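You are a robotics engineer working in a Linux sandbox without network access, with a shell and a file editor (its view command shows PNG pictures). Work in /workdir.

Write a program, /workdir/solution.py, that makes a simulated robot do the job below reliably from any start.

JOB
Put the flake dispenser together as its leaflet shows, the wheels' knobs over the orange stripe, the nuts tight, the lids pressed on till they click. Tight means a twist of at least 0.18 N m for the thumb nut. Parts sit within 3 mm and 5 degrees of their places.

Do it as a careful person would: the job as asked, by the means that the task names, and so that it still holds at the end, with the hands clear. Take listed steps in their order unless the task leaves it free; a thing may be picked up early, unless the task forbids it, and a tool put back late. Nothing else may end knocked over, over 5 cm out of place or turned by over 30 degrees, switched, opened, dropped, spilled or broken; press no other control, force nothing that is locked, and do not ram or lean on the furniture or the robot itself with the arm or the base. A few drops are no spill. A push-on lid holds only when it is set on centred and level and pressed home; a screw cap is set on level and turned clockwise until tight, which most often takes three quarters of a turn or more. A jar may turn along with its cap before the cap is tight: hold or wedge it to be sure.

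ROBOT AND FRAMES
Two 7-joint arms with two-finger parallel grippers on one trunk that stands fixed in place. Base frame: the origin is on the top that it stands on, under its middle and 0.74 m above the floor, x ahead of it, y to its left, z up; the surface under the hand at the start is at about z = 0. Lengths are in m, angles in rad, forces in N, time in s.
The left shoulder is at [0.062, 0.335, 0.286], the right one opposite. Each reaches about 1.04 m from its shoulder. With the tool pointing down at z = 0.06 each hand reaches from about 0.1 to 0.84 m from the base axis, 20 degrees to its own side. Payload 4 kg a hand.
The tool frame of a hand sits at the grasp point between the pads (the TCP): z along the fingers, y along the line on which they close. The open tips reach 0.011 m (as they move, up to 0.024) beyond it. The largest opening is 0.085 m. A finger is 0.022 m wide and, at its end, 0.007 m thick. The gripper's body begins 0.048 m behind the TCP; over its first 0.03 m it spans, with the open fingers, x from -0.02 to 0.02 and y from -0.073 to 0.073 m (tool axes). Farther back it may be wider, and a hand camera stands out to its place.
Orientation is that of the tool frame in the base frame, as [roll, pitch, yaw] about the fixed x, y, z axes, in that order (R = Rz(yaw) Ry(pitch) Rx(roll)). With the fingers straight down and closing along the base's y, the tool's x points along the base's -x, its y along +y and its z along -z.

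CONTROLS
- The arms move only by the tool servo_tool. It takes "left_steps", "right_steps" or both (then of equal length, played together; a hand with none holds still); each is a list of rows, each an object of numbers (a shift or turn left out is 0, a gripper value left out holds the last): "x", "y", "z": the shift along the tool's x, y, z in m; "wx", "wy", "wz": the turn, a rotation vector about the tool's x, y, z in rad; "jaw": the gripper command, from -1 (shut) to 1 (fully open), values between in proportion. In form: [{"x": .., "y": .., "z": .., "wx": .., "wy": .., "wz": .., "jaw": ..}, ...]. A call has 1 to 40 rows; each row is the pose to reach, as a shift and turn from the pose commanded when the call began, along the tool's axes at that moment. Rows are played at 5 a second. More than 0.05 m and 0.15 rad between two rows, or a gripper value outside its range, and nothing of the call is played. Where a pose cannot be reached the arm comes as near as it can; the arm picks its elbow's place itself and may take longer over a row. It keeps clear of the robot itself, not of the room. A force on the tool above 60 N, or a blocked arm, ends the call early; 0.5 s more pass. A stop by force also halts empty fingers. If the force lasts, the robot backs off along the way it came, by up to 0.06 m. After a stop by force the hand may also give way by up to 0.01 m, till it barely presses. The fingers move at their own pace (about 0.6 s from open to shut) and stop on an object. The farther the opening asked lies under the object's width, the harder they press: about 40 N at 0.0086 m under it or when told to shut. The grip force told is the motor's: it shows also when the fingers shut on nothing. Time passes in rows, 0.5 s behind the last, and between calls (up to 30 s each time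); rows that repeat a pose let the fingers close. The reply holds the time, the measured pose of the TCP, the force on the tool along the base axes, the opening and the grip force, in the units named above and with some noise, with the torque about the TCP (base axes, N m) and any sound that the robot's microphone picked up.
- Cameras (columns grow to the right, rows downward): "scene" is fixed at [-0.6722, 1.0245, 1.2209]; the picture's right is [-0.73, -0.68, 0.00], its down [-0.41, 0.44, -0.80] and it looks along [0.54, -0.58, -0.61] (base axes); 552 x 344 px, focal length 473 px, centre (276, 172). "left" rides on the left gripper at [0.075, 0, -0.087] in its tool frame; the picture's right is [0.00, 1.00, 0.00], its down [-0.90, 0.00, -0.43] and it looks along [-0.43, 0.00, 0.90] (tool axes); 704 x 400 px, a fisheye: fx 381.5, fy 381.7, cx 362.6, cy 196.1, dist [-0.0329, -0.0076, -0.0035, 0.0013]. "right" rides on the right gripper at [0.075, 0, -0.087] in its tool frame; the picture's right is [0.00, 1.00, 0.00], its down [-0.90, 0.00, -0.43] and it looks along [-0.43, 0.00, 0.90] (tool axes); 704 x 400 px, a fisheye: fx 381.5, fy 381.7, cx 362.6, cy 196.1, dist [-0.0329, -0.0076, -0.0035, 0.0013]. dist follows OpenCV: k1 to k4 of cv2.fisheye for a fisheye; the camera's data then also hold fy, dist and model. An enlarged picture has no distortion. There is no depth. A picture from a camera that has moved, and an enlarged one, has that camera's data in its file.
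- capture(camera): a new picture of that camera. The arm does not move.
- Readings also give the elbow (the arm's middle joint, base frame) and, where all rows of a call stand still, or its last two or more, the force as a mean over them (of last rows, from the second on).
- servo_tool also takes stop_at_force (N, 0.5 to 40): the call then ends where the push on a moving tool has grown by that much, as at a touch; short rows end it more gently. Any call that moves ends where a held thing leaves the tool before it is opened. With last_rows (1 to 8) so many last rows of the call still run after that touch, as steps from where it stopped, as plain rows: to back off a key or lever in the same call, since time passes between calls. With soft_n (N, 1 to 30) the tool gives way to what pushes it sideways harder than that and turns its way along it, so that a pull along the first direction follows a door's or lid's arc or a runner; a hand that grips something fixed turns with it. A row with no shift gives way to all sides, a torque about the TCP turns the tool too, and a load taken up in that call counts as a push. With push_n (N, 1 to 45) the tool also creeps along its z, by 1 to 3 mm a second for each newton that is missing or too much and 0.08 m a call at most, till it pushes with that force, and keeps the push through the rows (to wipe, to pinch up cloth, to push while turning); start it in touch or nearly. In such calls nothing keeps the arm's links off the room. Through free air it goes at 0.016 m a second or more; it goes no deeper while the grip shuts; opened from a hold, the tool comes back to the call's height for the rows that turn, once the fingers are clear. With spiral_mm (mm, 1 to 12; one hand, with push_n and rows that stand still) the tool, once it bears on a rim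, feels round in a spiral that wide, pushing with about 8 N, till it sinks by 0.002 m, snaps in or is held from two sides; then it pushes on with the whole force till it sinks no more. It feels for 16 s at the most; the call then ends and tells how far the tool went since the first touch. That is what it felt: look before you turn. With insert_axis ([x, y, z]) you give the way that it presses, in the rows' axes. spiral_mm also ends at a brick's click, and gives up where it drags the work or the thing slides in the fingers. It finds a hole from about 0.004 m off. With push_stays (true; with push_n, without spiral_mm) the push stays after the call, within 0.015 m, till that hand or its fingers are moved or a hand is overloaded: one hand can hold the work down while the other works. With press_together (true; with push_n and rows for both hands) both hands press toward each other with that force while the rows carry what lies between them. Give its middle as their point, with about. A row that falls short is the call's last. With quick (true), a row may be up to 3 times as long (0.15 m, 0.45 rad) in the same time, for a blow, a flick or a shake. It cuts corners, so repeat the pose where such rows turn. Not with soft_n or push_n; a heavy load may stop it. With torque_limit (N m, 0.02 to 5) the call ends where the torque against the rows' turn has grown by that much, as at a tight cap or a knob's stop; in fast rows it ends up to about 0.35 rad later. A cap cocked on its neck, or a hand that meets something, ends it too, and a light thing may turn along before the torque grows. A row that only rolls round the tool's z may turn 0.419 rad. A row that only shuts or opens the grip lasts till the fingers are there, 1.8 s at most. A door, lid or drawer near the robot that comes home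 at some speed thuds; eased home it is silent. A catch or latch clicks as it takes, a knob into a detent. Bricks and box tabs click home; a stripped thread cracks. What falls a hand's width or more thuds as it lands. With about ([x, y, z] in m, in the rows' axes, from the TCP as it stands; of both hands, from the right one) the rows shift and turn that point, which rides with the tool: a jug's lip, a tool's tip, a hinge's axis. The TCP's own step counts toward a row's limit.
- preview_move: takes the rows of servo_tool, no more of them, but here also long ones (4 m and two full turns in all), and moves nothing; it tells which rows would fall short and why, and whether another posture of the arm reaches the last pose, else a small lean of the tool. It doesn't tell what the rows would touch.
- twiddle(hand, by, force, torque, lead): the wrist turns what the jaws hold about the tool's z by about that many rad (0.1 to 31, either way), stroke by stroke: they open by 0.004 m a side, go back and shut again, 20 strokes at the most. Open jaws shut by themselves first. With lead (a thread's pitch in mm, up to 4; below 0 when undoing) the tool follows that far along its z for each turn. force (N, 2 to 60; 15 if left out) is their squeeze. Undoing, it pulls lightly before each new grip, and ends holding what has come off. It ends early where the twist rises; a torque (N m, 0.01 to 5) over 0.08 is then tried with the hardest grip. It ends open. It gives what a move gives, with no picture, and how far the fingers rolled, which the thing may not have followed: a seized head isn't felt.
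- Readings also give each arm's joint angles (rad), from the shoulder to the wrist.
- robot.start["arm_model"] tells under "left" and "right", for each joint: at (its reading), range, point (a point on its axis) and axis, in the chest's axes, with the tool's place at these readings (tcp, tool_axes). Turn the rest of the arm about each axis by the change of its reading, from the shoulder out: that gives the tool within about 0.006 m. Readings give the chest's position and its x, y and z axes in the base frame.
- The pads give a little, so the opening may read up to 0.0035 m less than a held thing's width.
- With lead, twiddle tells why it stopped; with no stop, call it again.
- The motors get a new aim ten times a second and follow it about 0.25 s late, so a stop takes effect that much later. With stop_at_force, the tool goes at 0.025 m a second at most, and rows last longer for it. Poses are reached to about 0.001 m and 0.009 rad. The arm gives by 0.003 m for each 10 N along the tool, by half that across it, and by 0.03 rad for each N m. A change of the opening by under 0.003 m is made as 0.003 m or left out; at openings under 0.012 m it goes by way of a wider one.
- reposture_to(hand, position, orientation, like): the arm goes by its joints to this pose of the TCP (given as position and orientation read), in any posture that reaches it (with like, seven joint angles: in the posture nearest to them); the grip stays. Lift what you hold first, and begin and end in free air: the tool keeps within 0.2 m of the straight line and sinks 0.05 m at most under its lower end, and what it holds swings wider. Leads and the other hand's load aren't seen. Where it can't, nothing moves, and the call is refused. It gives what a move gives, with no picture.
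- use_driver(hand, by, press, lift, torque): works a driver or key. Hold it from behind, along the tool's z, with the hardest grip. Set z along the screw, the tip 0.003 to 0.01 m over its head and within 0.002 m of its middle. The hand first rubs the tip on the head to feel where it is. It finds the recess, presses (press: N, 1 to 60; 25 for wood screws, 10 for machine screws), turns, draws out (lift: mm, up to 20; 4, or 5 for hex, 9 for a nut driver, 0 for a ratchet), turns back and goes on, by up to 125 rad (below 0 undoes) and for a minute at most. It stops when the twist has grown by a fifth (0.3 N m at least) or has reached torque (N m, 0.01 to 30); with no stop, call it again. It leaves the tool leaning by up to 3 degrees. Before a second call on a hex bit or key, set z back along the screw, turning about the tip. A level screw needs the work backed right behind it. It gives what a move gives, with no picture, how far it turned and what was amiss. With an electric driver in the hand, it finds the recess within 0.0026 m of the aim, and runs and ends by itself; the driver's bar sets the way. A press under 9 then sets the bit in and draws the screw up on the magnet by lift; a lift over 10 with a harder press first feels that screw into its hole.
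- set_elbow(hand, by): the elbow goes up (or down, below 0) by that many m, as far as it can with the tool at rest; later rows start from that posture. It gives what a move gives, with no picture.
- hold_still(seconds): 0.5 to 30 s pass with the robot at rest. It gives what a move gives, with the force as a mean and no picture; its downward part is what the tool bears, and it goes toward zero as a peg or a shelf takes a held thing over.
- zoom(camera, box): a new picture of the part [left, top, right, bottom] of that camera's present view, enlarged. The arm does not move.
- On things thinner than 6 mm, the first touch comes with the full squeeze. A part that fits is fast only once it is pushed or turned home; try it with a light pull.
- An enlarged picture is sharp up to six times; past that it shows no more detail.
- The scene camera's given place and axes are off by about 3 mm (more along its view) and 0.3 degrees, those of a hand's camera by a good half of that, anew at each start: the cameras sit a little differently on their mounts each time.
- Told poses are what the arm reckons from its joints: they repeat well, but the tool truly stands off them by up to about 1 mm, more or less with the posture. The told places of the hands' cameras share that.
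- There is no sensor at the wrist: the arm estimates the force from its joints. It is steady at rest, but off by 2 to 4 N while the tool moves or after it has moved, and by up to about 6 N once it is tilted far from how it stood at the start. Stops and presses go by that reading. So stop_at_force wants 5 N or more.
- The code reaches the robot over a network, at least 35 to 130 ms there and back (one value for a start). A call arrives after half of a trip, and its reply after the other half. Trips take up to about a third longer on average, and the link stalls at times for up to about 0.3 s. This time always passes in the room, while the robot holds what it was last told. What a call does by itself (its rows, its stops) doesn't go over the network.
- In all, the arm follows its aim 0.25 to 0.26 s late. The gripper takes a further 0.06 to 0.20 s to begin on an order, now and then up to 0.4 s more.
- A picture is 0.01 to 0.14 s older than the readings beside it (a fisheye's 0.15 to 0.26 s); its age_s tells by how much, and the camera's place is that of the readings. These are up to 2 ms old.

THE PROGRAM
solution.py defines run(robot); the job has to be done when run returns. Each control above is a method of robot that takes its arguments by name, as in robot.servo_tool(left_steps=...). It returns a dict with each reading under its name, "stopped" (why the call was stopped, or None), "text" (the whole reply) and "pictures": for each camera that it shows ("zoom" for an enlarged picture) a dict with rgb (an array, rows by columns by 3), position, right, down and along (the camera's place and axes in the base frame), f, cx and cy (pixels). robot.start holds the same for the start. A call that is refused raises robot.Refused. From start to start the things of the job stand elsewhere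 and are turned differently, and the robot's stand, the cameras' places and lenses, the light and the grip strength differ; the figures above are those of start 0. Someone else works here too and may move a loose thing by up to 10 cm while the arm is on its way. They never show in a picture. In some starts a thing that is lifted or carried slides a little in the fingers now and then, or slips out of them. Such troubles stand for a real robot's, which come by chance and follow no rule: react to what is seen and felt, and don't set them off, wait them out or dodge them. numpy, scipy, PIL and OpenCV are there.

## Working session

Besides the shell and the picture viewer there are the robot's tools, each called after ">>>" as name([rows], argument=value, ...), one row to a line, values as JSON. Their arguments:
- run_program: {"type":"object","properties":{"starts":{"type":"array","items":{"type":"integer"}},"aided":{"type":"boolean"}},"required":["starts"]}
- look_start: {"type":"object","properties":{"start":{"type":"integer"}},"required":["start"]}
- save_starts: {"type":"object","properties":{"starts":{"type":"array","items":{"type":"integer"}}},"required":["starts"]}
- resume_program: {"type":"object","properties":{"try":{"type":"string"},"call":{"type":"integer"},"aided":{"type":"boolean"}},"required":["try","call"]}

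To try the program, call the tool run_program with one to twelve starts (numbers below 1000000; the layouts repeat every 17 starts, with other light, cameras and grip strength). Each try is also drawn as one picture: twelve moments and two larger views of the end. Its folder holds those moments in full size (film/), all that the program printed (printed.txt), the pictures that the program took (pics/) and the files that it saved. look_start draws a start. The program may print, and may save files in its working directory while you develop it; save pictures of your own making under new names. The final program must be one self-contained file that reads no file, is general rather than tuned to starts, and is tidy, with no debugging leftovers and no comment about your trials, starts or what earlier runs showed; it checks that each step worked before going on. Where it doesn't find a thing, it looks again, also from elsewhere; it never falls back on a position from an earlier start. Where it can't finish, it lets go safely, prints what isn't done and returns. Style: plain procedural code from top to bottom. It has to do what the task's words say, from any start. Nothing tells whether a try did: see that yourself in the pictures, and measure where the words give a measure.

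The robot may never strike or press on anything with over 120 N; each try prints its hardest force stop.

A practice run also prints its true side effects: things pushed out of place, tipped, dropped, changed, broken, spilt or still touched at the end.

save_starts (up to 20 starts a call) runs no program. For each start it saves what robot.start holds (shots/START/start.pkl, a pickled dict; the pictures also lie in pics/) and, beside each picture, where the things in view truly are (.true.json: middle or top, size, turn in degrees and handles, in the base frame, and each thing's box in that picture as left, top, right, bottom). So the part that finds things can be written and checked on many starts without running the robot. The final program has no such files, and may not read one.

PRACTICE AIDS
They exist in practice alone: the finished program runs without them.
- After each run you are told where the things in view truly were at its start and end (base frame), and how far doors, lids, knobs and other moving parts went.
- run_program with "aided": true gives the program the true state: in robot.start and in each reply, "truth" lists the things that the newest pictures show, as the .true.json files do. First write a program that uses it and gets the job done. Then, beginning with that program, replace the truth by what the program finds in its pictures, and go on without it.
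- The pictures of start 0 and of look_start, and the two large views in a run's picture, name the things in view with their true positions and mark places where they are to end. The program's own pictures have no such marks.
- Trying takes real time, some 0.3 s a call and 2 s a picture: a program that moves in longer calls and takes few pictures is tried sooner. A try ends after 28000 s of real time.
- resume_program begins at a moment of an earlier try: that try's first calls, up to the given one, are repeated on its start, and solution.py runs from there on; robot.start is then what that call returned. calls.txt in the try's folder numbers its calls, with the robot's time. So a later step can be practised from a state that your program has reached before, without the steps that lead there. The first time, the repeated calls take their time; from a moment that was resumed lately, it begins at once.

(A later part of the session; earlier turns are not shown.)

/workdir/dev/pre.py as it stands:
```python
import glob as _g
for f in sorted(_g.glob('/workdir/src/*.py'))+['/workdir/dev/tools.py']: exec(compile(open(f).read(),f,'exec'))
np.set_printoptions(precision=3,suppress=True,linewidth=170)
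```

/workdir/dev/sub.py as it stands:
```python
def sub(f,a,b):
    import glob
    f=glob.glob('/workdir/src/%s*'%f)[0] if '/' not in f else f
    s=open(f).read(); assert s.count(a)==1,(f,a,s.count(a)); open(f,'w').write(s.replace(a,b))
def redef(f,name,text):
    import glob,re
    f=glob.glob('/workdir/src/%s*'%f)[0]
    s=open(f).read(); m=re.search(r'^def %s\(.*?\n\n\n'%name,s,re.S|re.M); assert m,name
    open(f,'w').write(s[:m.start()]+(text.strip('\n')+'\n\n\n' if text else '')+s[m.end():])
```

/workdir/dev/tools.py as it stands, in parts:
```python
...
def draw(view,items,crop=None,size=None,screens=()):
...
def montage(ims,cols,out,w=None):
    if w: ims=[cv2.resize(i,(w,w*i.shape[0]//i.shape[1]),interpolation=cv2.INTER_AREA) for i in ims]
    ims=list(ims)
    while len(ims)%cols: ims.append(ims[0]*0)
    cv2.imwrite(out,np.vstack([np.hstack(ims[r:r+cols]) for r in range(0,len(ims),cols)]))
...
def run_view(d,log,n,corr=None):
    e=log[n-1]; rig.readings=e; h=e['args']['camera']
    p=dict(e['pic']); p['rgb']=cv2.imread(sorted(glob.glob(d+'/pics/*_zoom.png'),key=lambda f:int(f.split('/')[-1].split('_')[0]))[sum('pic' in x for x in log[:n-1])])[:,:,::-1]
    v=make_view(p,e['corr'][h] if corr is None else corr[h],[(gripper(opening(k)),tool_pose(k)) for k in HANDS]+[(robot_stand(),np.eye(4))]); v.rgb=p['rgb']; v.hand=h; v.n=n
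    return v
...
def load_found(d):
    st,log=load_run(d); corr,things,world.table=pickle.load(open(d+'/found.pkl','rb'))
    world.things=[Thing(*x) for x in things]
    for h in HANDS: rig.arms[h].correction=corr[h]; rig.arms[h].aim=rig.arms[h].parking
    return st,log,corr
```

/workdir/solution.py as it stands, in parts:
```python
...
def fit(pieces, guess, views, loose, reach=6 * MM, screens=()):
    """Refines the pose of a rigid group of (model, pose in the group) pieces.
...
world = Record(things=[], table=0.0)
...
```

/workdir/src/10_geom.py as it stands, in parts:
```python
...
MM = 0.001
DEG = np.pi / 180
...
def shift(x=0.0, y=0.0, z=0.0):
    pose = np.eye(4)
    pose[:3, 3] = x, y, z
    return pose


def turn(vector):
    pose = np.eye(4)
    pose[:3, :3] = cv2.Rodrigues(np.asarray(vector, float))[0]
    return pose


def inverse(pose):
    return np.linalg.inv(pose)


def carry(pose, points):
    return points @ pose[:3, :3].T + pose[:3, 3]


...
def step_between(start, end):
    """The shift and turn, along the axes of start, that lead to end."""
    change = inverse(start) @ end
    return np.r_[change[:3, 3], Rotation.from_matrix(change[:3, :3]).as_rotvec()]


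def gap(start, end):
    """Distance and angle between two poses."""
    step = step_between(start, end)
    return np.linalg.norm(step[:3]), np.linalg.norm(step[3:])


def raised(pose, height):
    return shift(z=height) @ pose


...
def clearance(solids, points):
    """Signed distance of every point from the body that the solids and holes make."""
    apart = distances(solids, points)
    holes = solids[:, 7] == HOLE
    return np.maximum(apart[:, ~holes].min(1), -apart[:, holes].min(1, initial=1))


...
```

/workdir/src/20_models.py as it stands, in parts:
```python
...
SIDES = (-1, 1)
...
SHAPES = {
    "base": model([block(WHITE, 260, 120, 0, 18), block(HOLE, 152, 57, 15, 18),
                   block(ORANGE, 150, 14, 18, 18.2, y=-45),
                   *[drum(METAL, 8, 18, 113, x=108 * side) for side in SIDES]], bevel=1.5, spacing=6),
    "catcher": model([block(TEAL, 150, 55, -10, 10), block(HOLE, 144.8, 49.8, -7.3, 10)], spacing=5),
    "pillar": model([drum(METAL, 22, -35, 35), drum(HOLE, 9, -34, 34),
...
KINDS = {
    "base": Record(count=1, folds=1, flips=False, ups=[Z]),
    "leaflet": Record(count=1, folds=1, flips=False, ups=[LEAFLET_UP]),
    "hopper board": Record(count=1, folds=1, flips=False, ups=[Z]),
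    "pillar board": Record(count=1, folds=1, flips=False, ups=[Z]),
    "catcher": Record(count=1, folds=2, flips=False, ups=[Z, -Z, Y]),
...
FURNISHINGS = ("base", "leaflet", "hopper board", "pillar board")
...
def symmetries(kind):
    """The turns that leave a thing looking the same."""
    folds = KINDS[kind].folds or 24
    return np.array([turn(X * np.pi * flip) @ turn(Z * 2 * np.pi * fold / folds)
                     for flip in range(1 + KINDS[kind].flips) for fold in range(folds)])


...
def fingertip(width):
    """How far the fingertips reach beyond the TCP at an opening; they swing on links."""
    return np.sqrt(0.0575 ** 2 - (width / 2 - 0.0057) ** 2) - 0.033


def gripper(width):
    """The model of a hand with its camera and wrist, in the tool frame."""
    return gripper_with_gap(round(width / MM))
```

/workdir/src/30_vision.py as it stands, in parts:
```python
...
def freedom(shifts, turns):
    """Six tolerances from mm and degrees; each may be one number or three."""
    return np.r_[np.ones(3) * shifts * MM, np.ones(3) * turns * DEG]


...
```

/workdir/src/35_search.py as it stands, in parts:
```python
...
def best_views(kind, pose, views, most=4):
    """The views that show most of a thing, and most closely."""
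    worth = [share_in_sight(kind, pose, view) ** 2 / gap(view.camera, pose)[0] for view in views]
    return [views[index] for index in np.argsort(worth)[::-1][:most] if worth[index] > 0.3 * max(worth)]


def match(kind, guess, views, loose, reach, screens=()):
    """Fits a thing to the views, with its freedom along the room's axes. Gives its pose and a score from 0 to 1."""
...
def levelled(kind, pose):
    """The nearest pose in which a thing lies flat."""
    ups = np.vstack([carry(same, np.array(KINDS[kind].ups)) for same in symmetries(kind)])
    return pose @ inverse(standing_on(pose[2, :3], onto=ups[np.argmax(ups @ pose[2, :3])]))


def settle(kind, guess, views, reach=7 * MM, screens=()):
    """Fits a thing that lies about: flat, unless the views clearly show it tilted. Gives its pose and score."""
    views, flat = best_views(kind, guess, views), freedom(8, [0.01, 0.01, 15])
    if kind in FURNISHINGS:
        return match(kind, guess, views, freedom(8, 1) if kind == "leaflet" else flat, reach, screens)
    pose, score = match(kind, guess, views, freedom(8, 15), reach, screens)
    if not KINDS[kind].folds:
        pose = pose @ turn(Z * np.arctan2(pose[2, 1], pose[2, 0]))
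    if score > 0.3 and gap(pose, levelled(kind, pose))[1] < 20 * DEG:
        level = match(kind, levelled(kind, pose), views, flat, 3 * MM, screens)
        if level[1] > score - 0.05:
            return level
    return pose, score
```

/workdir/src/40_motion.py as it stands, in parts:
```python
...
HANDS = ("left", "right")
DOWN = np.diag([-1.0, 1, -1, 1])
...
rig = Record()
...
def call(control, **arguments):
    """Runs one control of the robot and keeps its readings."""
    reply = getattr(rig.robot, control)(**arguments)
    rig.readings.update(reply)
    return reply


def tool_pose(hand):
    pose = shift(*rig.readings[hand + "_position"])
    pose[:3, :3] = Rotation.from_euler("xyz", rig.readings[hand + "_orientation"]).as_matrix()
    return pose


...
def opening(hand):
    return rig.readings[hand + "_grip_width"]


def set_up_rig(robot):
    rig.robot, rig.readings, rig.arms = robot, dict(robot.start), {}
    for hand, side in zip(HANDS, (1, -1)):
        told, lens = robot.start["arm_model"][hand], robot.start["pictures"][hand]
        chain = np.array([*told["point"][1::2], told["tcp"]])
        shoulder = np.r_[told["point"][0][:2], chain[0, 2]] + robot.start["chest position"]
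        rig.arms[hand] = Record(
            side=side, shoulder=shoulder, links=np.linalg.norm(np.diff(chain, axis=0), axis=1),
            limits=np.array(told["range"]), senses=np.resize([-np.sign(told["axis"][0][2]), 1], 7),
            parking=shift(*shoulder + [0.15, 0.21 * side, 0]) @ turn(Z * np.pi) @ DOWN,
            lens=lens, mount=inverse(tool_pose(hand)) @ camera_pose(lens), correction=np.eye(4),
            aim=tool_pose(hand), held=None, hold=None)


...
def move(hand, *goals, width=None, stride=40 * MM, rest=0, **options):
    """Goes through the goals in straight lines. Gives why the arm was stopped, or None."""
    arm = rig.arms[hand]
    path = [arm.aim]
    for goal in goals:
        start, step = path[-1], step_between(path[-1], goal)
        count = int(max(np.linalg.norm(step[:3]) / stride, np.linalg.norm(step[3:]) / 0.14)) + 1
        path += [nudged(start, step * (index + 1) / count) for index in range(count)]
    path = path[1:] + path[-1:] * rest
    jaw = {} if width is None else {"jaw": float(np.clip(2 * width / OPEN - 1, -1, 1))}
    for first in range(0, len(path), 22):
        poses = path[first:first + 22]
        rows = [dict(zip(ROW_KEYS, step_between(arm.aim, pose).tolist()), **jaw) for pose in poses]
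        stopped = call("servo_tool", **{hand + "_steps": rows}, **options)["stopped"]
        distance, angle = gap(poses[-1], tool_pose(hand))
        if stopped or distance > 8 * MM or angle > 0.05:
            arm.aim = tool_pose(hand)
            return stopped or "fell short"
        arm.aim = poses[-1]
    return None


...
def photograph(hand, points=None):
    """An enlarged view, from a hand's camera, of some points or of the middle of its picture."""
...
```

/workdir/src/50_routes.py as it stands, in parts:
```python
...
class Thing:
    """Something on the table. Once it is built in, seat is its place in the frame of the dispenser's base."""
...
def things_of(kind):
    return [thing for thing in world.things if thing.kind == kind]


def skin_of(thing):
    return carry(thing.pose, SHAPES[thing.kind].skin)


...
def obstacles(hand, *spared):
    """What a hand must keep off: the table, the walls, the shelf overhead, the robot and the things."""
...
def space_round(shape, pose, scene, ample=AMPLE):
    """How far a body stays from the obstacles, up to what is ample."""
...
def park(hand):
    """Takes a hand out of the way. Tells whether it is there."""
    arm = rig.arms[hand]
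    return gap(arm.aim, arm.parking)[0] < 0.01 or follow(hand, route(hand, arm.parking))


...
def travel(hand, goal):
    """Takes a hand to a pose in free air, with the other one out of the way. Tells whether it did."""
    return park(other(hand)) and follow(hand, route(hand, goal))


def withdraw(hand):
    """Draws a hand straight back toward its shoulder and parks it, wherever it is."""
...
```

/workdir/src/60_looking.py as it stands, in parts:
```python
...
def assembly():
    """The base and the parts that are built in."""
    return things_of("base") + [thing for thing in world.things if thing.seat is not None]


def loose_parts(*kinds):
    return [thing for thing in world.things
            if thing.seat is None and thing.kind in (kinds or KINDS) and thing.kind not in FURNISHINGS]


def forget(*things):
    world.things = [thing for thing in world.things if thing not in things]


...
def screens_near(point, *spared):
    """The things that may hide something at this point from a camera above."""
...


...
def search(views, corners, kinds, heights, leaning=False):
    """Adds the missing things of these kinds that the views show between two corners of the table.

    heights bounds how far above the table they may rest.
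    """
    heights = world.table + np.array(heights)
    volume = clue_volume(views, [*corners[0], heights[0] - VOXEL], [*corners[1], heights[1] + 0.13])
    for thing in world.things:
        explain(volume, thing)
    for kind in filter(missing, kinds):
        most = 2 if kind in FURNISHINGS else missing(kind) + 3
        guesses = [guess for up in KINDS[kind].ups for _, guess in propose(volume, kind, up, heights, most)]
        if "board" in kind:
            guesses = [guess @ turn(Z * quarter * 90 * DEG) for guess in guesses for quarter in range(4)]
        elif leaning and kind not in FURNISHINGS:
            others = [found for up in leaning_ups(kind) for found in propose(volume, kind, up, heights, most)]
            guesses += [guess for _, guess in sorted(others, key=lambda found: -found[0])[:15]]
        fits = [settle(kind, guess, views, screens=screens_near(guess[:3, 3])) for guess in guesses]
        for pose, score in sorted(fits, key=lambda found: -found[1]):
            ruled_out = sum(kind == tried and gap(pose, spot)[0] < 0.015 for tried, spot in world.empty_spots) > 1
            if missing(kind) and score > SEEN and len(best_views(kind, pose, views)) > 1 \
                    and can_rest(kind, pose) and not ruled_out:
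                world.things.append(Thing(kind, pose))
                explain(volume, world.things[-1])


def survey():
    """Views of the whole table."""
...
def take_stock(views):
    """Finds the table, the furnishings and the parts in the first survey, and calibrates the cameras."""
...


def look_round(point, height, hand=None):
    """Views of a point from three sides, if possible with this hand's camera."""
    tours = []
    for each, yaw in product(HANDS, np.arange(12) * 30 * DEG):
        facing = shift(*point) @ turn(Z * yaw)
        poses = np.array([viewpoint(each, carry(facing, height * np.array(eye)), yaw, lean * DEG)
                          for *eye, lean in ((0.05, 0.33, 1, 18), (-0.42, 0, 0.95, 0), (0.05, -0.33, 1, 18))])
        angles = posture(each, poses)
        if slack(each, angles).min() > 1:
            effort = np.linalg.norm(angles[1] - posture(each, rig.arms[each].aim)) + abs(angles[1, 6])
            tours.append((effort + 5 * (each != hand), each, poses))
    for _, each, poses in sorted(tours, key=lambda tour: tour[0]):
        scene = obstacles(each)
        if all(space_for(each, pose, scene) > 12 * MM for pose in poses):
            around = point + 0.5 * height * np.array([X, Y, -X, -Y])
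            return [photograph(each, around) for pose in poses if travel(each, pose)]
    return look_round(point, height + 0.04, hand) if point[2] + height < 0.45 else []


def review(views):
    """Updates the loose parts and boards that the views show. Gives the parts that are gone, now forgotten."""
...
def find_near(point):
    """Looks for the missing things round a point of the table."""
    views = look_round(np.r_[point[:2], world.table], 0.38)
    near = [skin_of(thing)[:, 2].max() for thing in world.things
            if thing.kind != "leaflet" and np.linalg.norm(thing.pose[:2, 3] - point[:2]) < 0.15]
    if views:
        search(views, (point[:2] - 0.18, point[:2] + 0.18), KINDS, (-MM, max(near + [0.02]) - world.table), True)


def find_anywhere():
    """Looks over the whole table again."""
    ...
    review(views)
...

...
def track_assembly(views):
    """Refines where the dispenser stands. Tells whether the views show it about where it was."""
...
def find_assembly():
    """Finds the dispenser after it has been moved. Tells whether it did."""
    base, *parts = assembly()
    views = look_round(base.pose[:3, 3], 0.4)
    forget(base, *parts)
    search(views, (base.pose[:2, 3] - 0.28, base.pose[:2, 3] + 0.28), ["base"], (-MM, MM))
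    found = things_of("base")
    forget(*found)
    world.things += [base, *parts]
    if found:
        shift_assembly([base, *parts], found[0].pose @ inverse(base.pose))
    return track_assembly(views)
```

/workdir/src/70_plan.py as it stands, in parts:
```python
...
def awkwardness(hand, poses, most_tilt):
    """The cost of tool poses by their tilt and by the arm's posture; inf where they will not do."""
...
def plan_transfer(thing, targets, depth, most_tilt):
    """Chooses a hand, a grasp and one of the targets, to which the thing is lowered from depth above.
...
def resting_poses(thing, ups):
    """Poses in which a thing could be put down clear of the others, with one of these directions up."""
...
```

View /workdir/v/a.png

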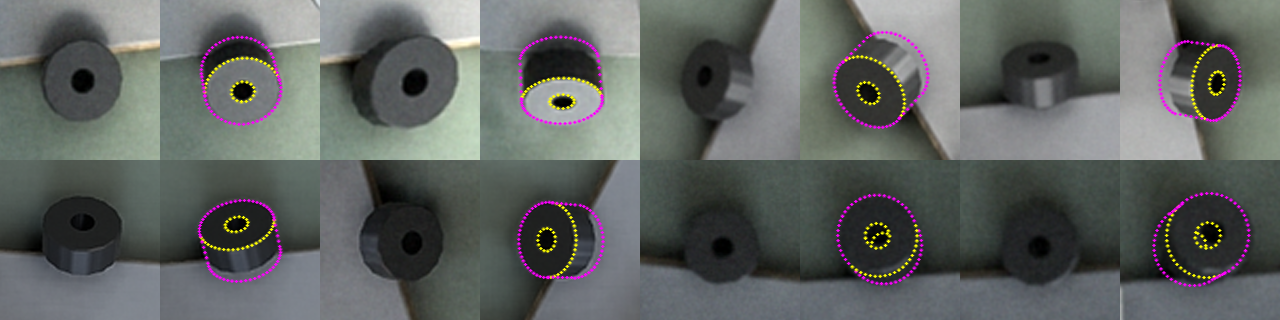

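```bash
cd /workdir && python3 - <<'E'
exec(open('dev/sub.py').read())
redef('35','settle','''
def settle(kind, guess, views, reach=7 * MM, screens=()):
    """Fits a thing that lies about: flat, unless the views or its neighbours show it tilted.

    Gives its pose and score.
    """
    views, flat = best_views(kind, guess, views), freedom(8, [0.01, 0.01, 15])
    if kind in FURNISHINGS:
        return match(kind, guess, views, freedom(8, 1) if kind == "leaflet" else flat, reach, screens)
    pose, score = match(kind, guess, views, freedom(8, 15), reach, screens)
    if not KINDS[kind].folds:
        pose = pose @ turn(Z * np.arctan2(pose[2, 1], pose[2, 0]))
    if score > 0.3 and gap(pose, levelled(kind, pose))[1] < 20 * DEG:
        level, level_score = match(kind, levelled(kind, pose), views, flat, 3 * MM, screens)
        overlap = -min([clearance(shape.solids, carry(inverse(place) @ level, SHAPES[kind].skin)).min()
                        for shape, place in screens], default=0)
        if level_score > score - 0.04 * (overlap < 1.5 * MM):
            return level, level_score
    return pose, score


def settle_closely(kind, guess, views, screens):
    """Settles a thing from several tilts and keeps the best, for things that look much the same from all."""
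    middle = shift(*carry(guess, SHAPES[kind].middle))
    fits = [settle(kind, middle @ turn(axis * 17 * DEG) @ inverse(middle) @ guess, views, screens=screens)
            for axis in (0 * X, X, Y, -X, -Y)]
    return max(fits, key=lambda found: found[1] + 0.03 * (gap(found[0], levelled(kind, found[0]))[1] < 0.01))
''')
sub('60','def look_round(point, height, hand=None):\n    """Views of a point from three sides, if possible with this hand\'s camera."""','def look_round(point, radius, height, hand=None):\n    """Views from three sides of what lies round a point, if possible with this hand\'s camera."""')
sub('60','around = point + 0.5 * height * np','around = point + radius * np')
sub('60','return look_round(point, height + 0.04, hand)','return look_round(point, radius, height + 0.04, hand)')
sub('60','world.table], 0.38)','world.table], 0.2, 0.38)')
sub('60','look_round(base.pose[:3, 3], 0.4)','look_round(base.pose[:3, 3], 0.2, 0.4)')
sub('60','''        for pose, score in sorted(fits, key=lambda found: -found[1]):
''','''        fits.sort(key=lambda found: -found[1])
        if kind == "nut" or leaning and kind not in FURNISHINGS:
            fits[:most] = [settle_closely(kind, pose, views, screens_near(pose[:3, 3])) for pose, _ in fits[:most]]
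        for pose, score in sorted(fits, key=lambda found: -found[1]):
''')
E
cat > src/80_job.py <<'E'
# ---------------------------------------------------------------- handling one part

def jaws(hand, width):
    move(hand, rig.arms[hand].aim, width=width, rest=1)


def inspect(thing, hand):
    """Measures a loose part and its neighbours from close by. Tells whether they are all where they were."""
    shape = SHAPES[thing.kind]
    middle = carry(thing.pose, shape.middle)
    views = look_round(middle, shape.radius + 0.06, max(0.22, 2.4 * shape.radius), hand)
    if views:
        pose, score = settle_closely(thing.kind, thing.pose, views, screens_near(middle, thing))
        thing.pose = pose if score > SEEN else thing.pose
    gone = review(views)
    if gone:
        find_near(gone[0].pose[:3, 3])
    return not gone


def still_there(thing, hand):
    """Whether one more picture, just before the grasp, shows the thing unmoved."""
    view, screens = photograph(hand, skin_of(thing)), screens_near(thing.pose[:3, 3], thing)
    pose, score = match(thing.kind, thing.pose, [view], freedom([4, 4, 0.3], [0.3, 0.3, 4]), 4 * MM, screens)
    return score > 0.8 * SEEN and gap(pose, thing.pose)[0] < 3 * MM


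def holding(hand):
    """Whether the hand still has its part. If that is lost, looks for it below."""
    arm = rig.arms[hand]
    if arm.held and (arm.slipped or opening(hand) < arm.width - 8 * MM):
        arm.held = None
        point = arm.aim[:3, 3]
        move(hand, raised(arm.aim, np.clip(world.table + 0.31 - point[2], 0, 0.06)), width=arm.width + RELEASE)
        find_near(point)
    return bool(arm.held)


def pick(thing, plan):
    """Takes a thing and lifts it. Tells whether it is in the hand."""
    hand, way, arm = plan.hand, plan.source, rig.arms[plan.hand]
    if not travel(hand, way.start):
        return False
    jaws(hand, way.jaws)
    if not still_there(thing, hand):
        return False
    move(hand, way.pose, stop_at_force=10)
    if gap(arm.aim, way.pose)[0] < 3 * MM:
        jaws(hand, 0)
        if abs(opening(hand) - plan.width) < 4 * MM:
            aside, _, deeper = step_between(way.pose, tool_pose(hand))[:3]
            arm.held, arm.hold = thing.kind, shift(-aside, 0, -deeper) @ plan.hold
            arm.width, arm.slipped = plan.width, False
            forget(thing)
            move(hand, raised(arm.aim, 0.025), stride=10 * MM) or move(hand, raised(arm.aim, 0.075))
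            return holding(hand)
        jaws(hand, way.jaws)
    move(hand, way.start)
    return False


def measure_hold(hand, view):
    """Measures how the part sits in the fingers, where it may have slid or swung."""
    arm, tool = rig.arms[hand], tool_pose(hand)
    bare = Record(**{**vars(view), "screens": view.screens[:2]})
    pieces = [(SHAPES[arm.held], arm.hold)]
    pose, score = fit(pieces, tool, [bare], freedom([0.6, 0.5, 0.3], [0.4, 0.6, 0.4]), 3 * MM)
    score += 0.06
    for drop, swing in product((0, 8 * MM), (0, -14 * DEG, 14 * DEG)):
        guess = raised(tool, -drop) @ turn(Y * swing)
        slid, slid_score = fit(pieces, guess, [bare], freedom([6, 0.5, 6], [0.5, 10, 0.5]), 7 * MM)
        if slid_score > score:
            pose, score = slid, slid_score
    arm.hold = inverse(tool) @ pose @ arm.hold
    return score > SEEN


def lower(hand, place):
    """Lowers the held part toward a pose till it bears on something. Gives by how much it is still too high."""
    goal = place @ inverse(rig.arms[hand].hold)
    move(hand, raised(goal, -4 * MM), stop_at_force=8)
    return tool_pose(hand)[2, 3] - goal[2, 3]


def feel_for_seat(hand, place):
    """Lets a part that bears on a rim feel its way in. Gives by how much it is still too high."""
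    arm = rig.arms[hand]
    move(hand, arm.aim, rest=2, push_n=10, spiral_mm=4, insert_axis=(-arm.aim[2, :3]).tolist())
    arm.aim = tool_pose(hand)
    return (arm.aim @ arm.hold)[2, 3] - place[2, 3]


def let_go(hand, way):
    """Opens the fingers a little and draws the hand back."""
    arm = rig.arms[hand]
    arm.held = None
    jaws(hand, way.jaws)
    move(hand, arm.aim @ shift(z=-gap(way.start, way.pose)[0]), stride=20 * MM)


def put_down(plan):
    """Sets the held part down on the table."""
    hand, arm = plan.hand, rig.arms[plan.hand]
    place = plan.target.pose @ plan.hold
    if travel(hand, raised(plan.target.pose, 0.04)) and holding(hand):
        measure_hold(hand, photograph(hand, carry(raised(place, 0.04), SHAPES[arm.held].skin)))
        move(hand, raised(place, 0.015) @ inverse(arm.hold), stop_at_force=10)
        lower(hand, place)
    if holding(hand):
        world.things.append(Thing(arm.held, tool_pose(hand) @ arm.hold))
        let_go(hand, plan.target)


def rearrange(thing):
    """Moves a part that cannot go straight to its seat to a clear spot, if possible the right way up."""
    for ups in (KINDS[thing.kind].ups[:1], KINDS[thing.kind].ups[:2]):
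        targets = resting_poses(thing, ups)
        plan = plan_transfer(thing, targets, 0.01, 80 * DEG) if len(targets) else None
        if plan:
            if pick(thing, plan):
                put_down(plan)
            return True
    return False


# ---------------------------------------------------------------- the job

# The leaflet's steps: the part, the part that guides it, its place in the base's frame (where x is
# not zero, there is one on either side) and how far above that it first meets the dispenser, in mm.
STEPS = [("catcher", "base", (0, 0, 25), 3), ("pillar", "base", (108, 0, 53), 96), ("plate", "base", (0, 0, 92), 26),
         ("nut", "base", (108, 0, 111.5), 11), ("chute", "plate", (45, 0, 113), 18),
         ("wheel", "chute", (45, -6, 118), 48), ("hopper", "chute", (45, 0, 186), 9), ("lid", "hopper", (45, 0, 239), 8)]
THREAD_PITCH, THREAD_LENGTH = 1.25, 7.5 * MM


def place_of(step):
    """Where a step's part has to go, by the part that guides it; and that part."""
    guide = min([part for part in assembly() if part.kind == step.guide],
                key=lambda part: 0 if part.seat is None else gap(part.seat, step.seat)[0])
    return guide.pose @ (step.seat if guide.seat is None else inverse(guide.seat) @ step.seat), guide


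def plan_step(thing, step):
    return plan_transfer(thing, place_of(step)[0] @ symmetries(step.kind), step.depth, 50 * DEG)


def line_up(hand, step, same):
    """Brings the held part to just above its seat, by pictures. Tells whether it is there.

    same is the turn, among those that leave the part looking the same, with which it goes in.
    """
    arm = rig.arms[hand]
    place, guide = place_of(step)
    top = max(skin_of(part)[:, 2].max() for part in assembly() if part.kind != step.kind)
    height = max(step.depth, top - carry(place, SHAPES[step.kind].skin)[:, 2].min()) + 0.025
    if not (travel(hand, raised(place @ same, height) @ inverse(arm.hold)) and holding(hand)):
        return False
    view = photograph(hand, np.vstack([skin_of(part) for part in assembly()]))
    measure_hold(hand, view)
    if not track_assembly([view]):
        find_assembly()
        return False
    place = place_of(step)[0] @ same
    for rise in (height, step.depth + 0.014):
        if move(hand, raised(place, rise) @ inverse(arm.hold), stop_at_force=10):
            return False
    view = photograph(hand, np.vstack([carry(pose, SHAPES[step.kind].skin) for pose in (place, arm.aim @ arm.hold)]))
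    if guide.seat is not None:
        guide.pose = match(guide.kind, guide.pose, [view], freedom([1, 1, 0.02], [0.01, 0.01, 1]), 3 * MM,
                           screens_near(place[:3, 3], guide))[0]
    measure_hold(hand, view)
    return not move(hand, raised(place_of(step)[0] @ same, step.depth + 6 * MM) @ inverse(arm.hold), stop_at_force=10)


def insert(plan, step):
    """Puts the held part into its seat. Tells whether it went all the way."""
    hand, arm = plan.hand, rig.arms[plan.hand]
    same = inverse(place_of(step)[0]) @ plan.target.pose @ plan.hold
    for _ in range(3):
        if holding(hand) and line_up(hand, step, same):
            place = place_of(step)[0] @ same
            if lower(hand, place) < 2.5 * MM or feel_for_seat(hand, place) < 2.5 * MM:
                return holding(hand)
            move(hand, raised(arm.aim, place[2, 3] + step.depth + 0.02 - (arm.aim @ arm.hold)[2, 3]), stride=10 * MM)
    return False


def confirm(hand, step):
    """Looks whether a step's part sits in its seat, and if so counts it as built in."""
    place = place_of(step)[0]
    view = photograph(hand, carry(place, SHAPES[step.kind].skin))
    pose, score = match(step.kind, place, [view], freedom([1, 1, 0.02], [0.01, 0.01, 1]), 3 * MM,
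                        screens_near(place[:3, 3]))
    world.things.append(Thing(step.kind, pose, step.seat))
    return True


def tighten(step):
    """Runs a nut that sits on its thread down till it is tight. Tells whether it did."""
    place = place_of(step)[0]
    options = []
    for hand, yaw in product(HANDS, np.arange(12) * 30 * DEG):
        pose = shift(*place[:3, 3]) @ turn(Z * yaw) @ DOWN @ shift(z=4 * MM - fingertip(28 * MM))
        space = min(space_round(gripper(45 * MM), pose @ turn(Z * stroke), obstacles(hand, *assembly()))
                    for stroke in (-1, 0, 1))
        if space > 10 * MM:
            options.append((awkwardness(hand, pose, 1) + gap(rig.arms[hand].aim, pose)[0], hand, pose))
    _, hand, pose = min(options, key=lambda option: option[0])
    travel(hand, raised(pose, 0.04))
    jaws(hand, 42 * MM)
    move(hand, pose, stop_at_force=10)
    for _ in range(5):
        text = call("twiddle", hand=hand, by=20, force=20, torque=0.3, lead=THREAD_PITCH)["text"]
        if "torque asked" in text:
            break
    rig.arms[hand].aim = tool_pose(hand)
    move(hand, raised(rig.arms[hand].aim, 0.08))
    return True


def press_lid(hand):
    arm = rig.arms[hand]
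    for force in (15, 25, 35, 45):
        move(hand, arm.aim, rest=5, push_n=force)
        arm.aim = tool_pose(hand)
        if "click" in rig.readings["text"]:
            return True
    return False


def build_in(step):
    """Does one step of the leaflet for one part. Tells whether it is done."""
    for attempt in range(8):
        if not loose_parts(step.kind):
            find_anywhere()
        options = [(plan_step(thing, step), thing) for thing in loose_parts(step.kind)]
        if not options:
            continue
        plan, thing = min(options, key=lambda option: option[0].cost if option[0] else np.inf)
        if not inspect(thing, plan and plan.hand):
            continue
        plan = plan_step(thing, step)
        if not plan:
            rearrange(thing)
        elif pick(thing, plan):
            done = insert(plan, step)
            if holding(plan.hand):
                if step.kind == "lid":
                    press_lid(plan.hand)
                let_go(plan.hand, plan.target)
                confirm(plan.hand, step)
                if step.kind == "nut":
                    tighten(step)
                return done
    return False


def run(robot):
    set_up_rig(robot)
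    for hand in HANDS:
        withdraw(hand)
    take_stock(survey())
    base = things_of("base")[0]
    for kind, guide, (x, y, z), depth in STEPS:
        seats = [shift(side * x * MM, y * MM, z * MM) @ turn(-X * 90 * DEG * (kind == "wheel"))
                 for side in SIDES[:KINDS[kind].count]]
        for seat in sorted(seats, key=lambda seat: -(base.pose @ seat)[1, 3]):
            print(kind, build_in(Record(kind=kind, guide=guide, seat=seat, depth=depth * MM)))
    for hand in HANDS:
        park(hand)
E
python3 - <<'E'
exec(open('/workdir/dev/sub.py').read())
sub('40','held=None, hold=None)','held=None, hold=None, width=None, slipped=False)')
sub('40','''            arm.aim = tool_pose(hand)
            return stopped or''','''            arm.aim = tool_pose(hand)
            arm.slipped |= any(word in (stopped or "") for word in ("slip", "left the", "leav"))
            return stopped or''')
E
cat > dev/plantest.py <<'E'
exec(open('dev/pre.py').read())
def tl(T): return round(np.arccos(np.clip(-T[2,2],-1,1))/DEG)
def ds(p): return '%s c%.0f t%d/%d'%(p.hand[0],p.cost,tl(p.source.pose),tl(p.target.pose))
for a in sys.argv[1:]:
  d=a if '/' in a else sorted(glob.glob(f'runs/01[01]_start{a}'))[-1]; load_found(d); out=[a]; T=time.time()
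  base=things_of('base')[0]
  for kind, guide, (x, y, z), depth in STEPS:
        seats = [shift(side * x * MM, y * MM, z * MM) @ turn(-X * 90 * DEG * (kind == "wheel")) for side in SIDES[:KINDS[kind].count]]
        for seat in sorted(seats, key=lambda seat: -(base.pose @ seat)[1, 3]):
            step=Record(kind=kind, guide=guide, seat=seat, depth=depth * MM); t=time.time()
            options = [(plan_step(thing, step), thing) for thing in loose_parts(step.kind)]
            plan, thing = min(options, key=lambda option: option[0].cost if option[0] else np.inf)
            s=kind[:3]+' '
            if not plan:
                tg=resting_poses(thing,KINDS[kind].ups[:1]); p=plan_transfer(thing,tg,.01,80*DEG) if len(tg) else None
                s+='REGRASP(%d) '%len(tg)+(ds(p) if p else 'NONE')+' '
                if p: thing.pose=p.target.pose@p.hold; plan=plan_step(thing,step)
            out.append(s+(ds(plan) if plan else 'NONE')+(' %.0fs'%(time.time()-t) if time.time()-t>3 else ''))
            thing.pose=place_of(step)[0]; thing.seat=seat
  print(' | '.join(out),round(time.time()-T),flush=True)
E
export OMP_NUM_THREADS=1 OPENBLAS_NUM_THREADS=1; (python3 dev/plantest.py 5 14 27 0 6 8 > /tmp/o1 2>&1 &  python3 dev/plantest.py 9 10 11 13 15 16 > /tmp/o2 2>&1; wait); cat /tmp/o1 /tmp/o2
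```

```text
5 | cat r c5 t0/0 | pil r c3 t0/0 | pil l c4 t15/15 | pla l c3 t0/0 | nut r c3 t0/0 | nut l c6 t15/15 | chu r c3 t0/0 | chu REGRASP(96) NONE NONE | whe l c6 t15/0 | whe r c7 t15/0 | hop r c3 t0/0 | hop r c3 t0/0 | lid r c4 t0/0 | lid r c6 t15/15 11
14 | cat r c5 t0/0 | pil l c3 t0/0 | pil r c4 t15/15 | pla r c4 t0/0 | nut r c4 t0/0 | nut r c21 t47/45 | chu r c3 t0/0 | chu r c3 t0/0 | whe l c6 t15/0 | whe l c7 t0/0 | hop r c3 t0/0 | hop REGRASP(76) r c11 t15/75 l c3 t0/0 | lid r c4 t0/0 | lid r c4 t0/0 4
27 | cat r c7 t15/15 | pil r c3 t0/0 | pil r c3 t0/0 | pla r c3 t0/0 | nut r c4 t0/0 | nut r c5 t0/0 | chu r c3 t0/0 | chu r c4 t15/15 | whe r c10 t15/33 5s | whe REGRASP(96) l c6 t21/15 r c6 t0/0 5s | hop r c3 t0/0 | hop r c3 t0/0 | lid r c5 t0/0 | lid r c6 t15/15 12
0 | cat r c5 t0/0 | pil r c15 t60/30 9s | pil REGRASP(96) l c14 t30/60 l c3 t0/0 10s | pla l c3 t0/0 | nut r c4 t0/0 | nut r c4 t0/0 | chu r c3 t0/0 | chu r c3 t0/0 | whe l c6 t15/0 | whe l c7 t0/0 | hop r c3 t0/0 | hop r c3 t0/0 | lid r c4 t0/0 | lid r c6 t15/15 21
6 | cat r c5 t0/0 | pil l c3 t0/0 | pil r c3 t0/0 | pla l c3 t0/0 | nut r c4 t0/0 | nut r c6 t15/15 | chu REGRASP(72) r c10 t30/60 l c3 t0/0 | chu REGRASP(80) NONE NONE | whe l c7 t15/15 | whe l c7 t15/15 | hop r c3 t0/0 | hop l c13 t45/45 | lid r c4 t0/0 | lid r c4 t0/0 5
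8 | cat r c5 t0/0 | pil l c3 t0/0 | pil r c3 t0/0 | pla l c3 t0/0 | nut r c4 t0/0 | nut r c4 t0/0 | chu r c3 t0/0 | chu l c3 t0/0 | whe l c6 t15/0 | whe l c7 t0/0 | hop r c3 t0/0 | hop r c3 t8/0 | lid r c4 t0/0 | lid r c6 t15/15 2
9 | cat r c5 t0/0 | pil l c4 t15/15 | pil l c4 t15/15 | pla l c3 t0/0 | nut r c4 t0/0 | nut l c6 t15/15 | chu r c3 t0/0 | chu l c3 t0/0 | whe l c6 t15/0 | whe l c7 t0/0 | hop r c3 t0/0 | hop REGRASP(68) r c11 t15/75 r c3 t0/0 | lid r c4 t0/0 | lid r c4 t13/0 8
10 | cat r c5 t0/0 | pil l c3 t0/0 | pil l c3 t0/0 | pla l c3 t0/0 | nut l c4 t0/0 | nut r c6 t0/0 | chu r c3 t0/0 | chu l c3 t0/0 | whe l c7 t0/0 | whe r c7 t15/15 | hop r c3 t0/0 | hop r c3 t0/0 | lid r c4 t0/0 | lid r c6 t15/15 3
11 | cat r c7 t15/15 | pil r c3 t0/0 | pil l c4 t15/15 | pla l c4 t15/15 | nut r c5 t0/0 | nut l c5 t15/15 | chu r c3 t0/0 | chu r c3 t0/0 | whe l c6 t0/0 | whe r c8 t20/0 | hop r c3 t0/0 | hop REGRASP(60) r c9 t30/60 r c3 t0/0 | lid r c4 t0/0 | lid l c4 t0/0 4
13 | cat r c6 t0/0 | pil r c3 t0/0 | pil l c4 t15/15 | pla l c4 t15/15 | nut r c3 t0/0 | nut r c4 t0/0 | chu r c3 t0/0 | chu r c14 t45/45 | whe l c7 t0/0 | whe l c7 t15/0 | hop r c3 t0/0 | hop r c3 t0/0 | lid r c4 t0/0 | lid r c4 t0/0 3
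15 | cat r c5 t0/0 | pil l c3 t0/0 | pil r c15 t60/30 | pla l c3 t0/0 | nut r c4 t0/0 | nut l c5 t15/15 | chu r c3 t0/0 | chu l c3 t0/0 | whe l c6 t15/0 | whe l c7 t0/0 | hop r c3 t0/0 | hop REGRASP(64) r c9 t30/60 r c3 t0/0 | lid r c4 t0/0 | lid l c4 t0/0 4
16 | cat r c6 t0/0 | pil l c3 t0/0 | pil r c3 t0/0 | pla l c3 t0/0 | nut l c4 t0/0 | nut l c6 t15/15 | chu r c3 t0/0 | chu REGRASP(96) r c12 t15/75 l c3 t0/0 | whe l c6 t15/0 | whe l c7 t0/0 | hop r c3 t0/0 | hop r c3 t0/0 | lid r c4 t0/0 | lid l c4 t0/0 4
```

```bash
cd /workdir && cat > /tmp/n.py <<'E'
exec(open('dev/pre.py').read())
ims=[]
for s in (5,6):
  d=f'runs/010_start{s}'; st,log,corr=load_found(d)
  views=[run_view(d,log,n+1,corr) for n,e in enumerate(log) if 'pic' in e]
  for t in things_of('chute'):
    if t.pose[2,2]<.9:
      print(s,t.pose[:3]); 
      tg=resting_poses(t,[Z,X,Y]); p=plan_transfer(t,tg,.01,80*DEG); print(p and p.cost)
      ims.append(draw(best_views('chute',t.pose,views)[0],[(SHAPES[x.kind],x.pose) for x in world.things],(t.pose[:3,3],.12),420))
montage(ims,3,'v/a.png')
E
python3 /tmp/n.py
```

```text
5 [[-0.973 -0.     0.229  0.354]
 [ 0.229  0.     0.973 -0.18 ]
 [-0.     1.    -0.     0.024]]
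3.1665845721802137
6 [[-0.    -0.986 -0.168  0.355]
 [ 0.     0.168 -0.986 -0.5  ]
 [ 1.    -0.     0.     0.019]]
3.1265311805184854
6 [[-0.959 -0.    -0.284  0.294]
 [-0.284  0.     0.959 -0.095]
 [-0.     1.    -0.     0.022]]
3.7797879899098707
```

View /workdir/v/a.png

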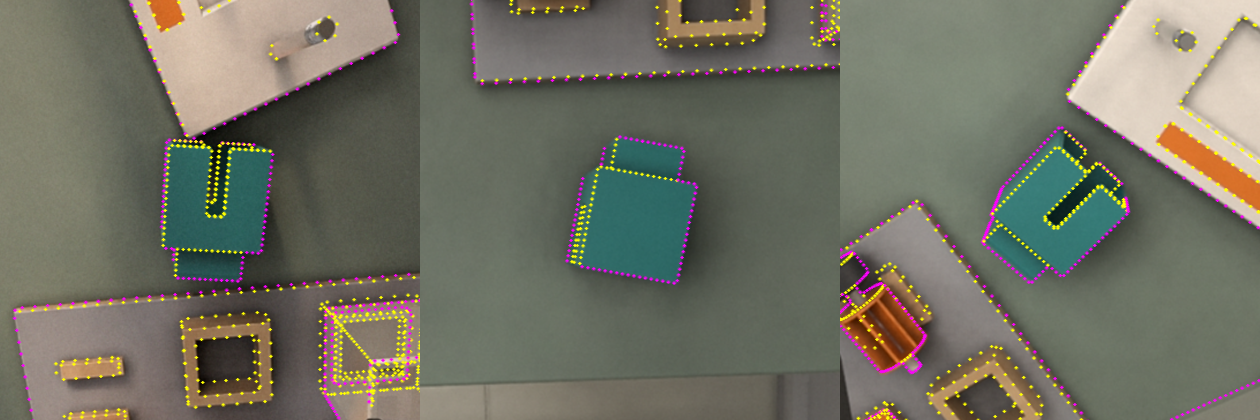

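```bash
cd /workdir && python3 - <<'E'
exec(open('dev/sub.py').read())
redef('80','rearrange','')
sub('80','''def line_up(''','''def plan_detour(thing, step, stops=2):
    """Plans to put a part down where it can be taken afresh, so that it gets to its seat after so many stops."""
    ups = KINDS[thing.kind].ups
    for left, resting in enumerate([ups[:1], ups][:stops]):
        targets = resting_poses(thing, resting)
        for _ in range(8):
            plan = len(targets) and plan_transfer(thing, targets, 0.01, 80 * DEG)
            if not plan:
                break
            pose, thing.pose = thing.pose, plan.target.pose @ plan.hold
            onward = left and plan_detour(thing, step, left) or plan_step(thing, step)
            misses = np.array([gap(target, thing.pose) for target in targets])
            targets, thing.pose = targets[(misses > (0.01, 0.6)).any(1)], pose
            if onward:
                return plan
    return None


def line_up(''')
sub('80','''            rearrange(thing)
''','''            plan = plan_detour(thing, step)
            if plan and pick(thing, plan):
                put_down(plan)
''')
sub('70','''    cost = 8 * (tilt / most_tilt) ** 2 + 0.05 * angles[..., 6] ** 2 + 1 / np.maximum(spare, 1) \\
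        + 3 * (angles[..., 5] < 0.35)''','''    cost = (6 * (tilt / most_tilt) ** 2 + 3 * tilt + 0.05 * angles[..., 6] ** 2 + 1 / np.maximum(spare, 1)
            + 3 * (angles[..., 5] < 0.35))''')
E
cat > dev/hook.py <<'E'


# ---- dev hook
import pickle as _pk, time as _tm, traceback as _tb, copy as _cp
np.set_printoptions(precision=1,suppress=True,linewidth=190)
_log=[]; _call=call; _run=run; _T={'call':0,'d':0}
def _p(*a): print('%4d %4.0f'%(len(_log),rig.readings['t'])+' '*_T['d'],*a,flush=True)
def call(control,**a):
    t=_tm.time()
    try: r=_call(control,**a)
    except Exception as e:
        _p('!! refused',control,str(e)[:200]); raise
    _T['call']+=_tm.time()-t
    e={k:v for k,v in rig.readings.items() if k not in('pictures','arm_model')}
    e['control']=control; e['args']=a; e['corr']={h:rig.arms[h].correction for h in HANDS}
    e['things']=[(x.kind,x.pose,x.seat) for x in world.things]; e['table']=world.table
    e['arms']={h:{k:getattr(rig.arms[h],k) for k in ('aim','held','hold','width')} for h in HANDS}
    if 'zoom' in r.get('pictures',{}): e['pic']={k:v for k,v in r['pictures']['zoom'].items() if k!='rgb'}
    _log.append(e)
    extra=[l for l in r['text'].split('\n') if not l.startswith(('stops so far','hardest press','t:','left_','right_','chest','left joints','right joints')) and control!='zoom' and l!='every row is in reach']
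    if extra or r['stopped']: _p('  #',control,' | '.join(extra).replace("the force on the tool changed by as much as was asked; the commanded pose now lies on the row's line, as far along as the tool got",'TOUCH')[:400])
    if control=='set_elbow': _p('  elbow',np.array(_log[-2][a['hand']+'_joint angles']),'->',np.array(e[a['hand']+'_joint angles']))
    return r
def _d(a,b): s=step_between(a,b); return np.r_[s[:3]/MM,s[3:]/DEG]
def _w(a,b): return np.r_[(b[:3,3]-a[:3,3])/MM,a[:3,:3]@step_between(a,b)[3:]/DEG]
def _tl(T): return round(np.arccos(np.clip(-T[2,2],-1,1))/DEG)
def _s(x):
    if isinstance(x,Thing): return '%s@%s'%(x.kind,(x.pose[:3,3]/MM).round().astype(int))
    if isinstance(x,Record):
        if hasattr(x,'source'): return 'plan(%s c%.0f t%d/%d w%.0f/%.0f)'%(x.hand,x.cost,_tl(x.source.pose),_tl(x.target.pose),x.width/MM,x.source.jaws/MM)
        if hasattr(x,'seat'): return '%s%+.0f'%(x.kind,x.seat[0,3]/MM)
        return '.'
    if isinstance(x,np.ndarray): return '.' if x.ndim>1 else str((x/MM).round().astype(int))
    if isinstance(x,(list,tuple)): return '['+','.join(map(_s,x))+']'
    if isinstance(x,float): return '%.4f'%x
    return str(x)
_sc=[]
def _trace(name,quiet=None):
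    if name not in globals(): return
    f=globals()[name]
    def g(*a,**k):
        before={x:x.pose for x in world.things}; holds={h:rig.arms[h].hold for h in HANDS}; t=_tm.process_time(); n=len(_sc)
        txt=' '.join(map(_s,a)); _T['d']+=1
        try: r=f(*a,**k)
        finally: _T['d']-=1
        more=''
        if name in('track_assembly',): more=_w(before[assembly()[0]],assembly()[0].pose)
        if name=='inspect' and a[0] in before: more=_w(before[a[0]],a[0].pose)
        if name=='line_up': g_=place_of(a[1])[1]; more=_w(before[g_],g_.pose)
        if name=='measure_hold': more=_d(np.eye(4),rig.arms[a[0]].hold@inverse(holds[a[0]]))
        if name in('search','confirm'): more=_s([x for x in world.things if x not in before])
        if name in('track_assembly','measure_hold','still_there','confirm'): more=str(more)+' sc '+' '.join('%.2f'%s for s in _sc[n:][:9])
        if name in('lower','feel_for_seat'): more=_w(a[1],tool_pose(a[0])@rig.arms[a[0]].hold)
        if name=='pick': more='w %.1f'%(opening(a[1].hand)/MM)
        t=_tm.process_time()-t
        if quiet is None or not quiet(r): _p(name,txt,'->',_s(r),more,'cpu%.0f'%t if t>3 else '')
        return r
    globals()[name]=g
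_fit=fit
def fit(*a,**k):
    r=_fit(*a,**k); _sc.append(r[1]); return r
for _n in 'inspect still_there pick measure_hold lower feel_for_seat put_down line_up insert confirm tighten press_lid build_in track_assembly find_assembly find_near find_anywhere search'.split(): _trace(_n)
_trace('travel',lambda r:r); _trace('holding',lambda r:r); _trace('review',lambda r:not r); _trace('route',lambda r:r is not None); _trace('move',lambda r:r!='fell short')
def run(robot):
    t=_tm.time()
    try: _run(robot)
    except Exception: _tb.print_exc(file=__import__('sys').stdout); print('CRASH')
    st={k:v for k,v in robot.start.items()}
    _pk.dump((st,_log),open('log.pkl','wb'))
    print('real %.0f s, in calls %.0f s, cpu %.0f, sim %s'%(_tm.time()-t,_T['call'],_tm.process_time(),rig.readings['t']))
    print('\n'*3000)
E
cat > dev/build.sh <<'E'
cd /workdir && cat src/*.py $@ dev/hook.py > solution.py && python3 -c "import ast;ast.parse(open('solution.py').read())" && wc -l solution.py
E
sh dev/build.sh
```

```text
1668 solution.py
```

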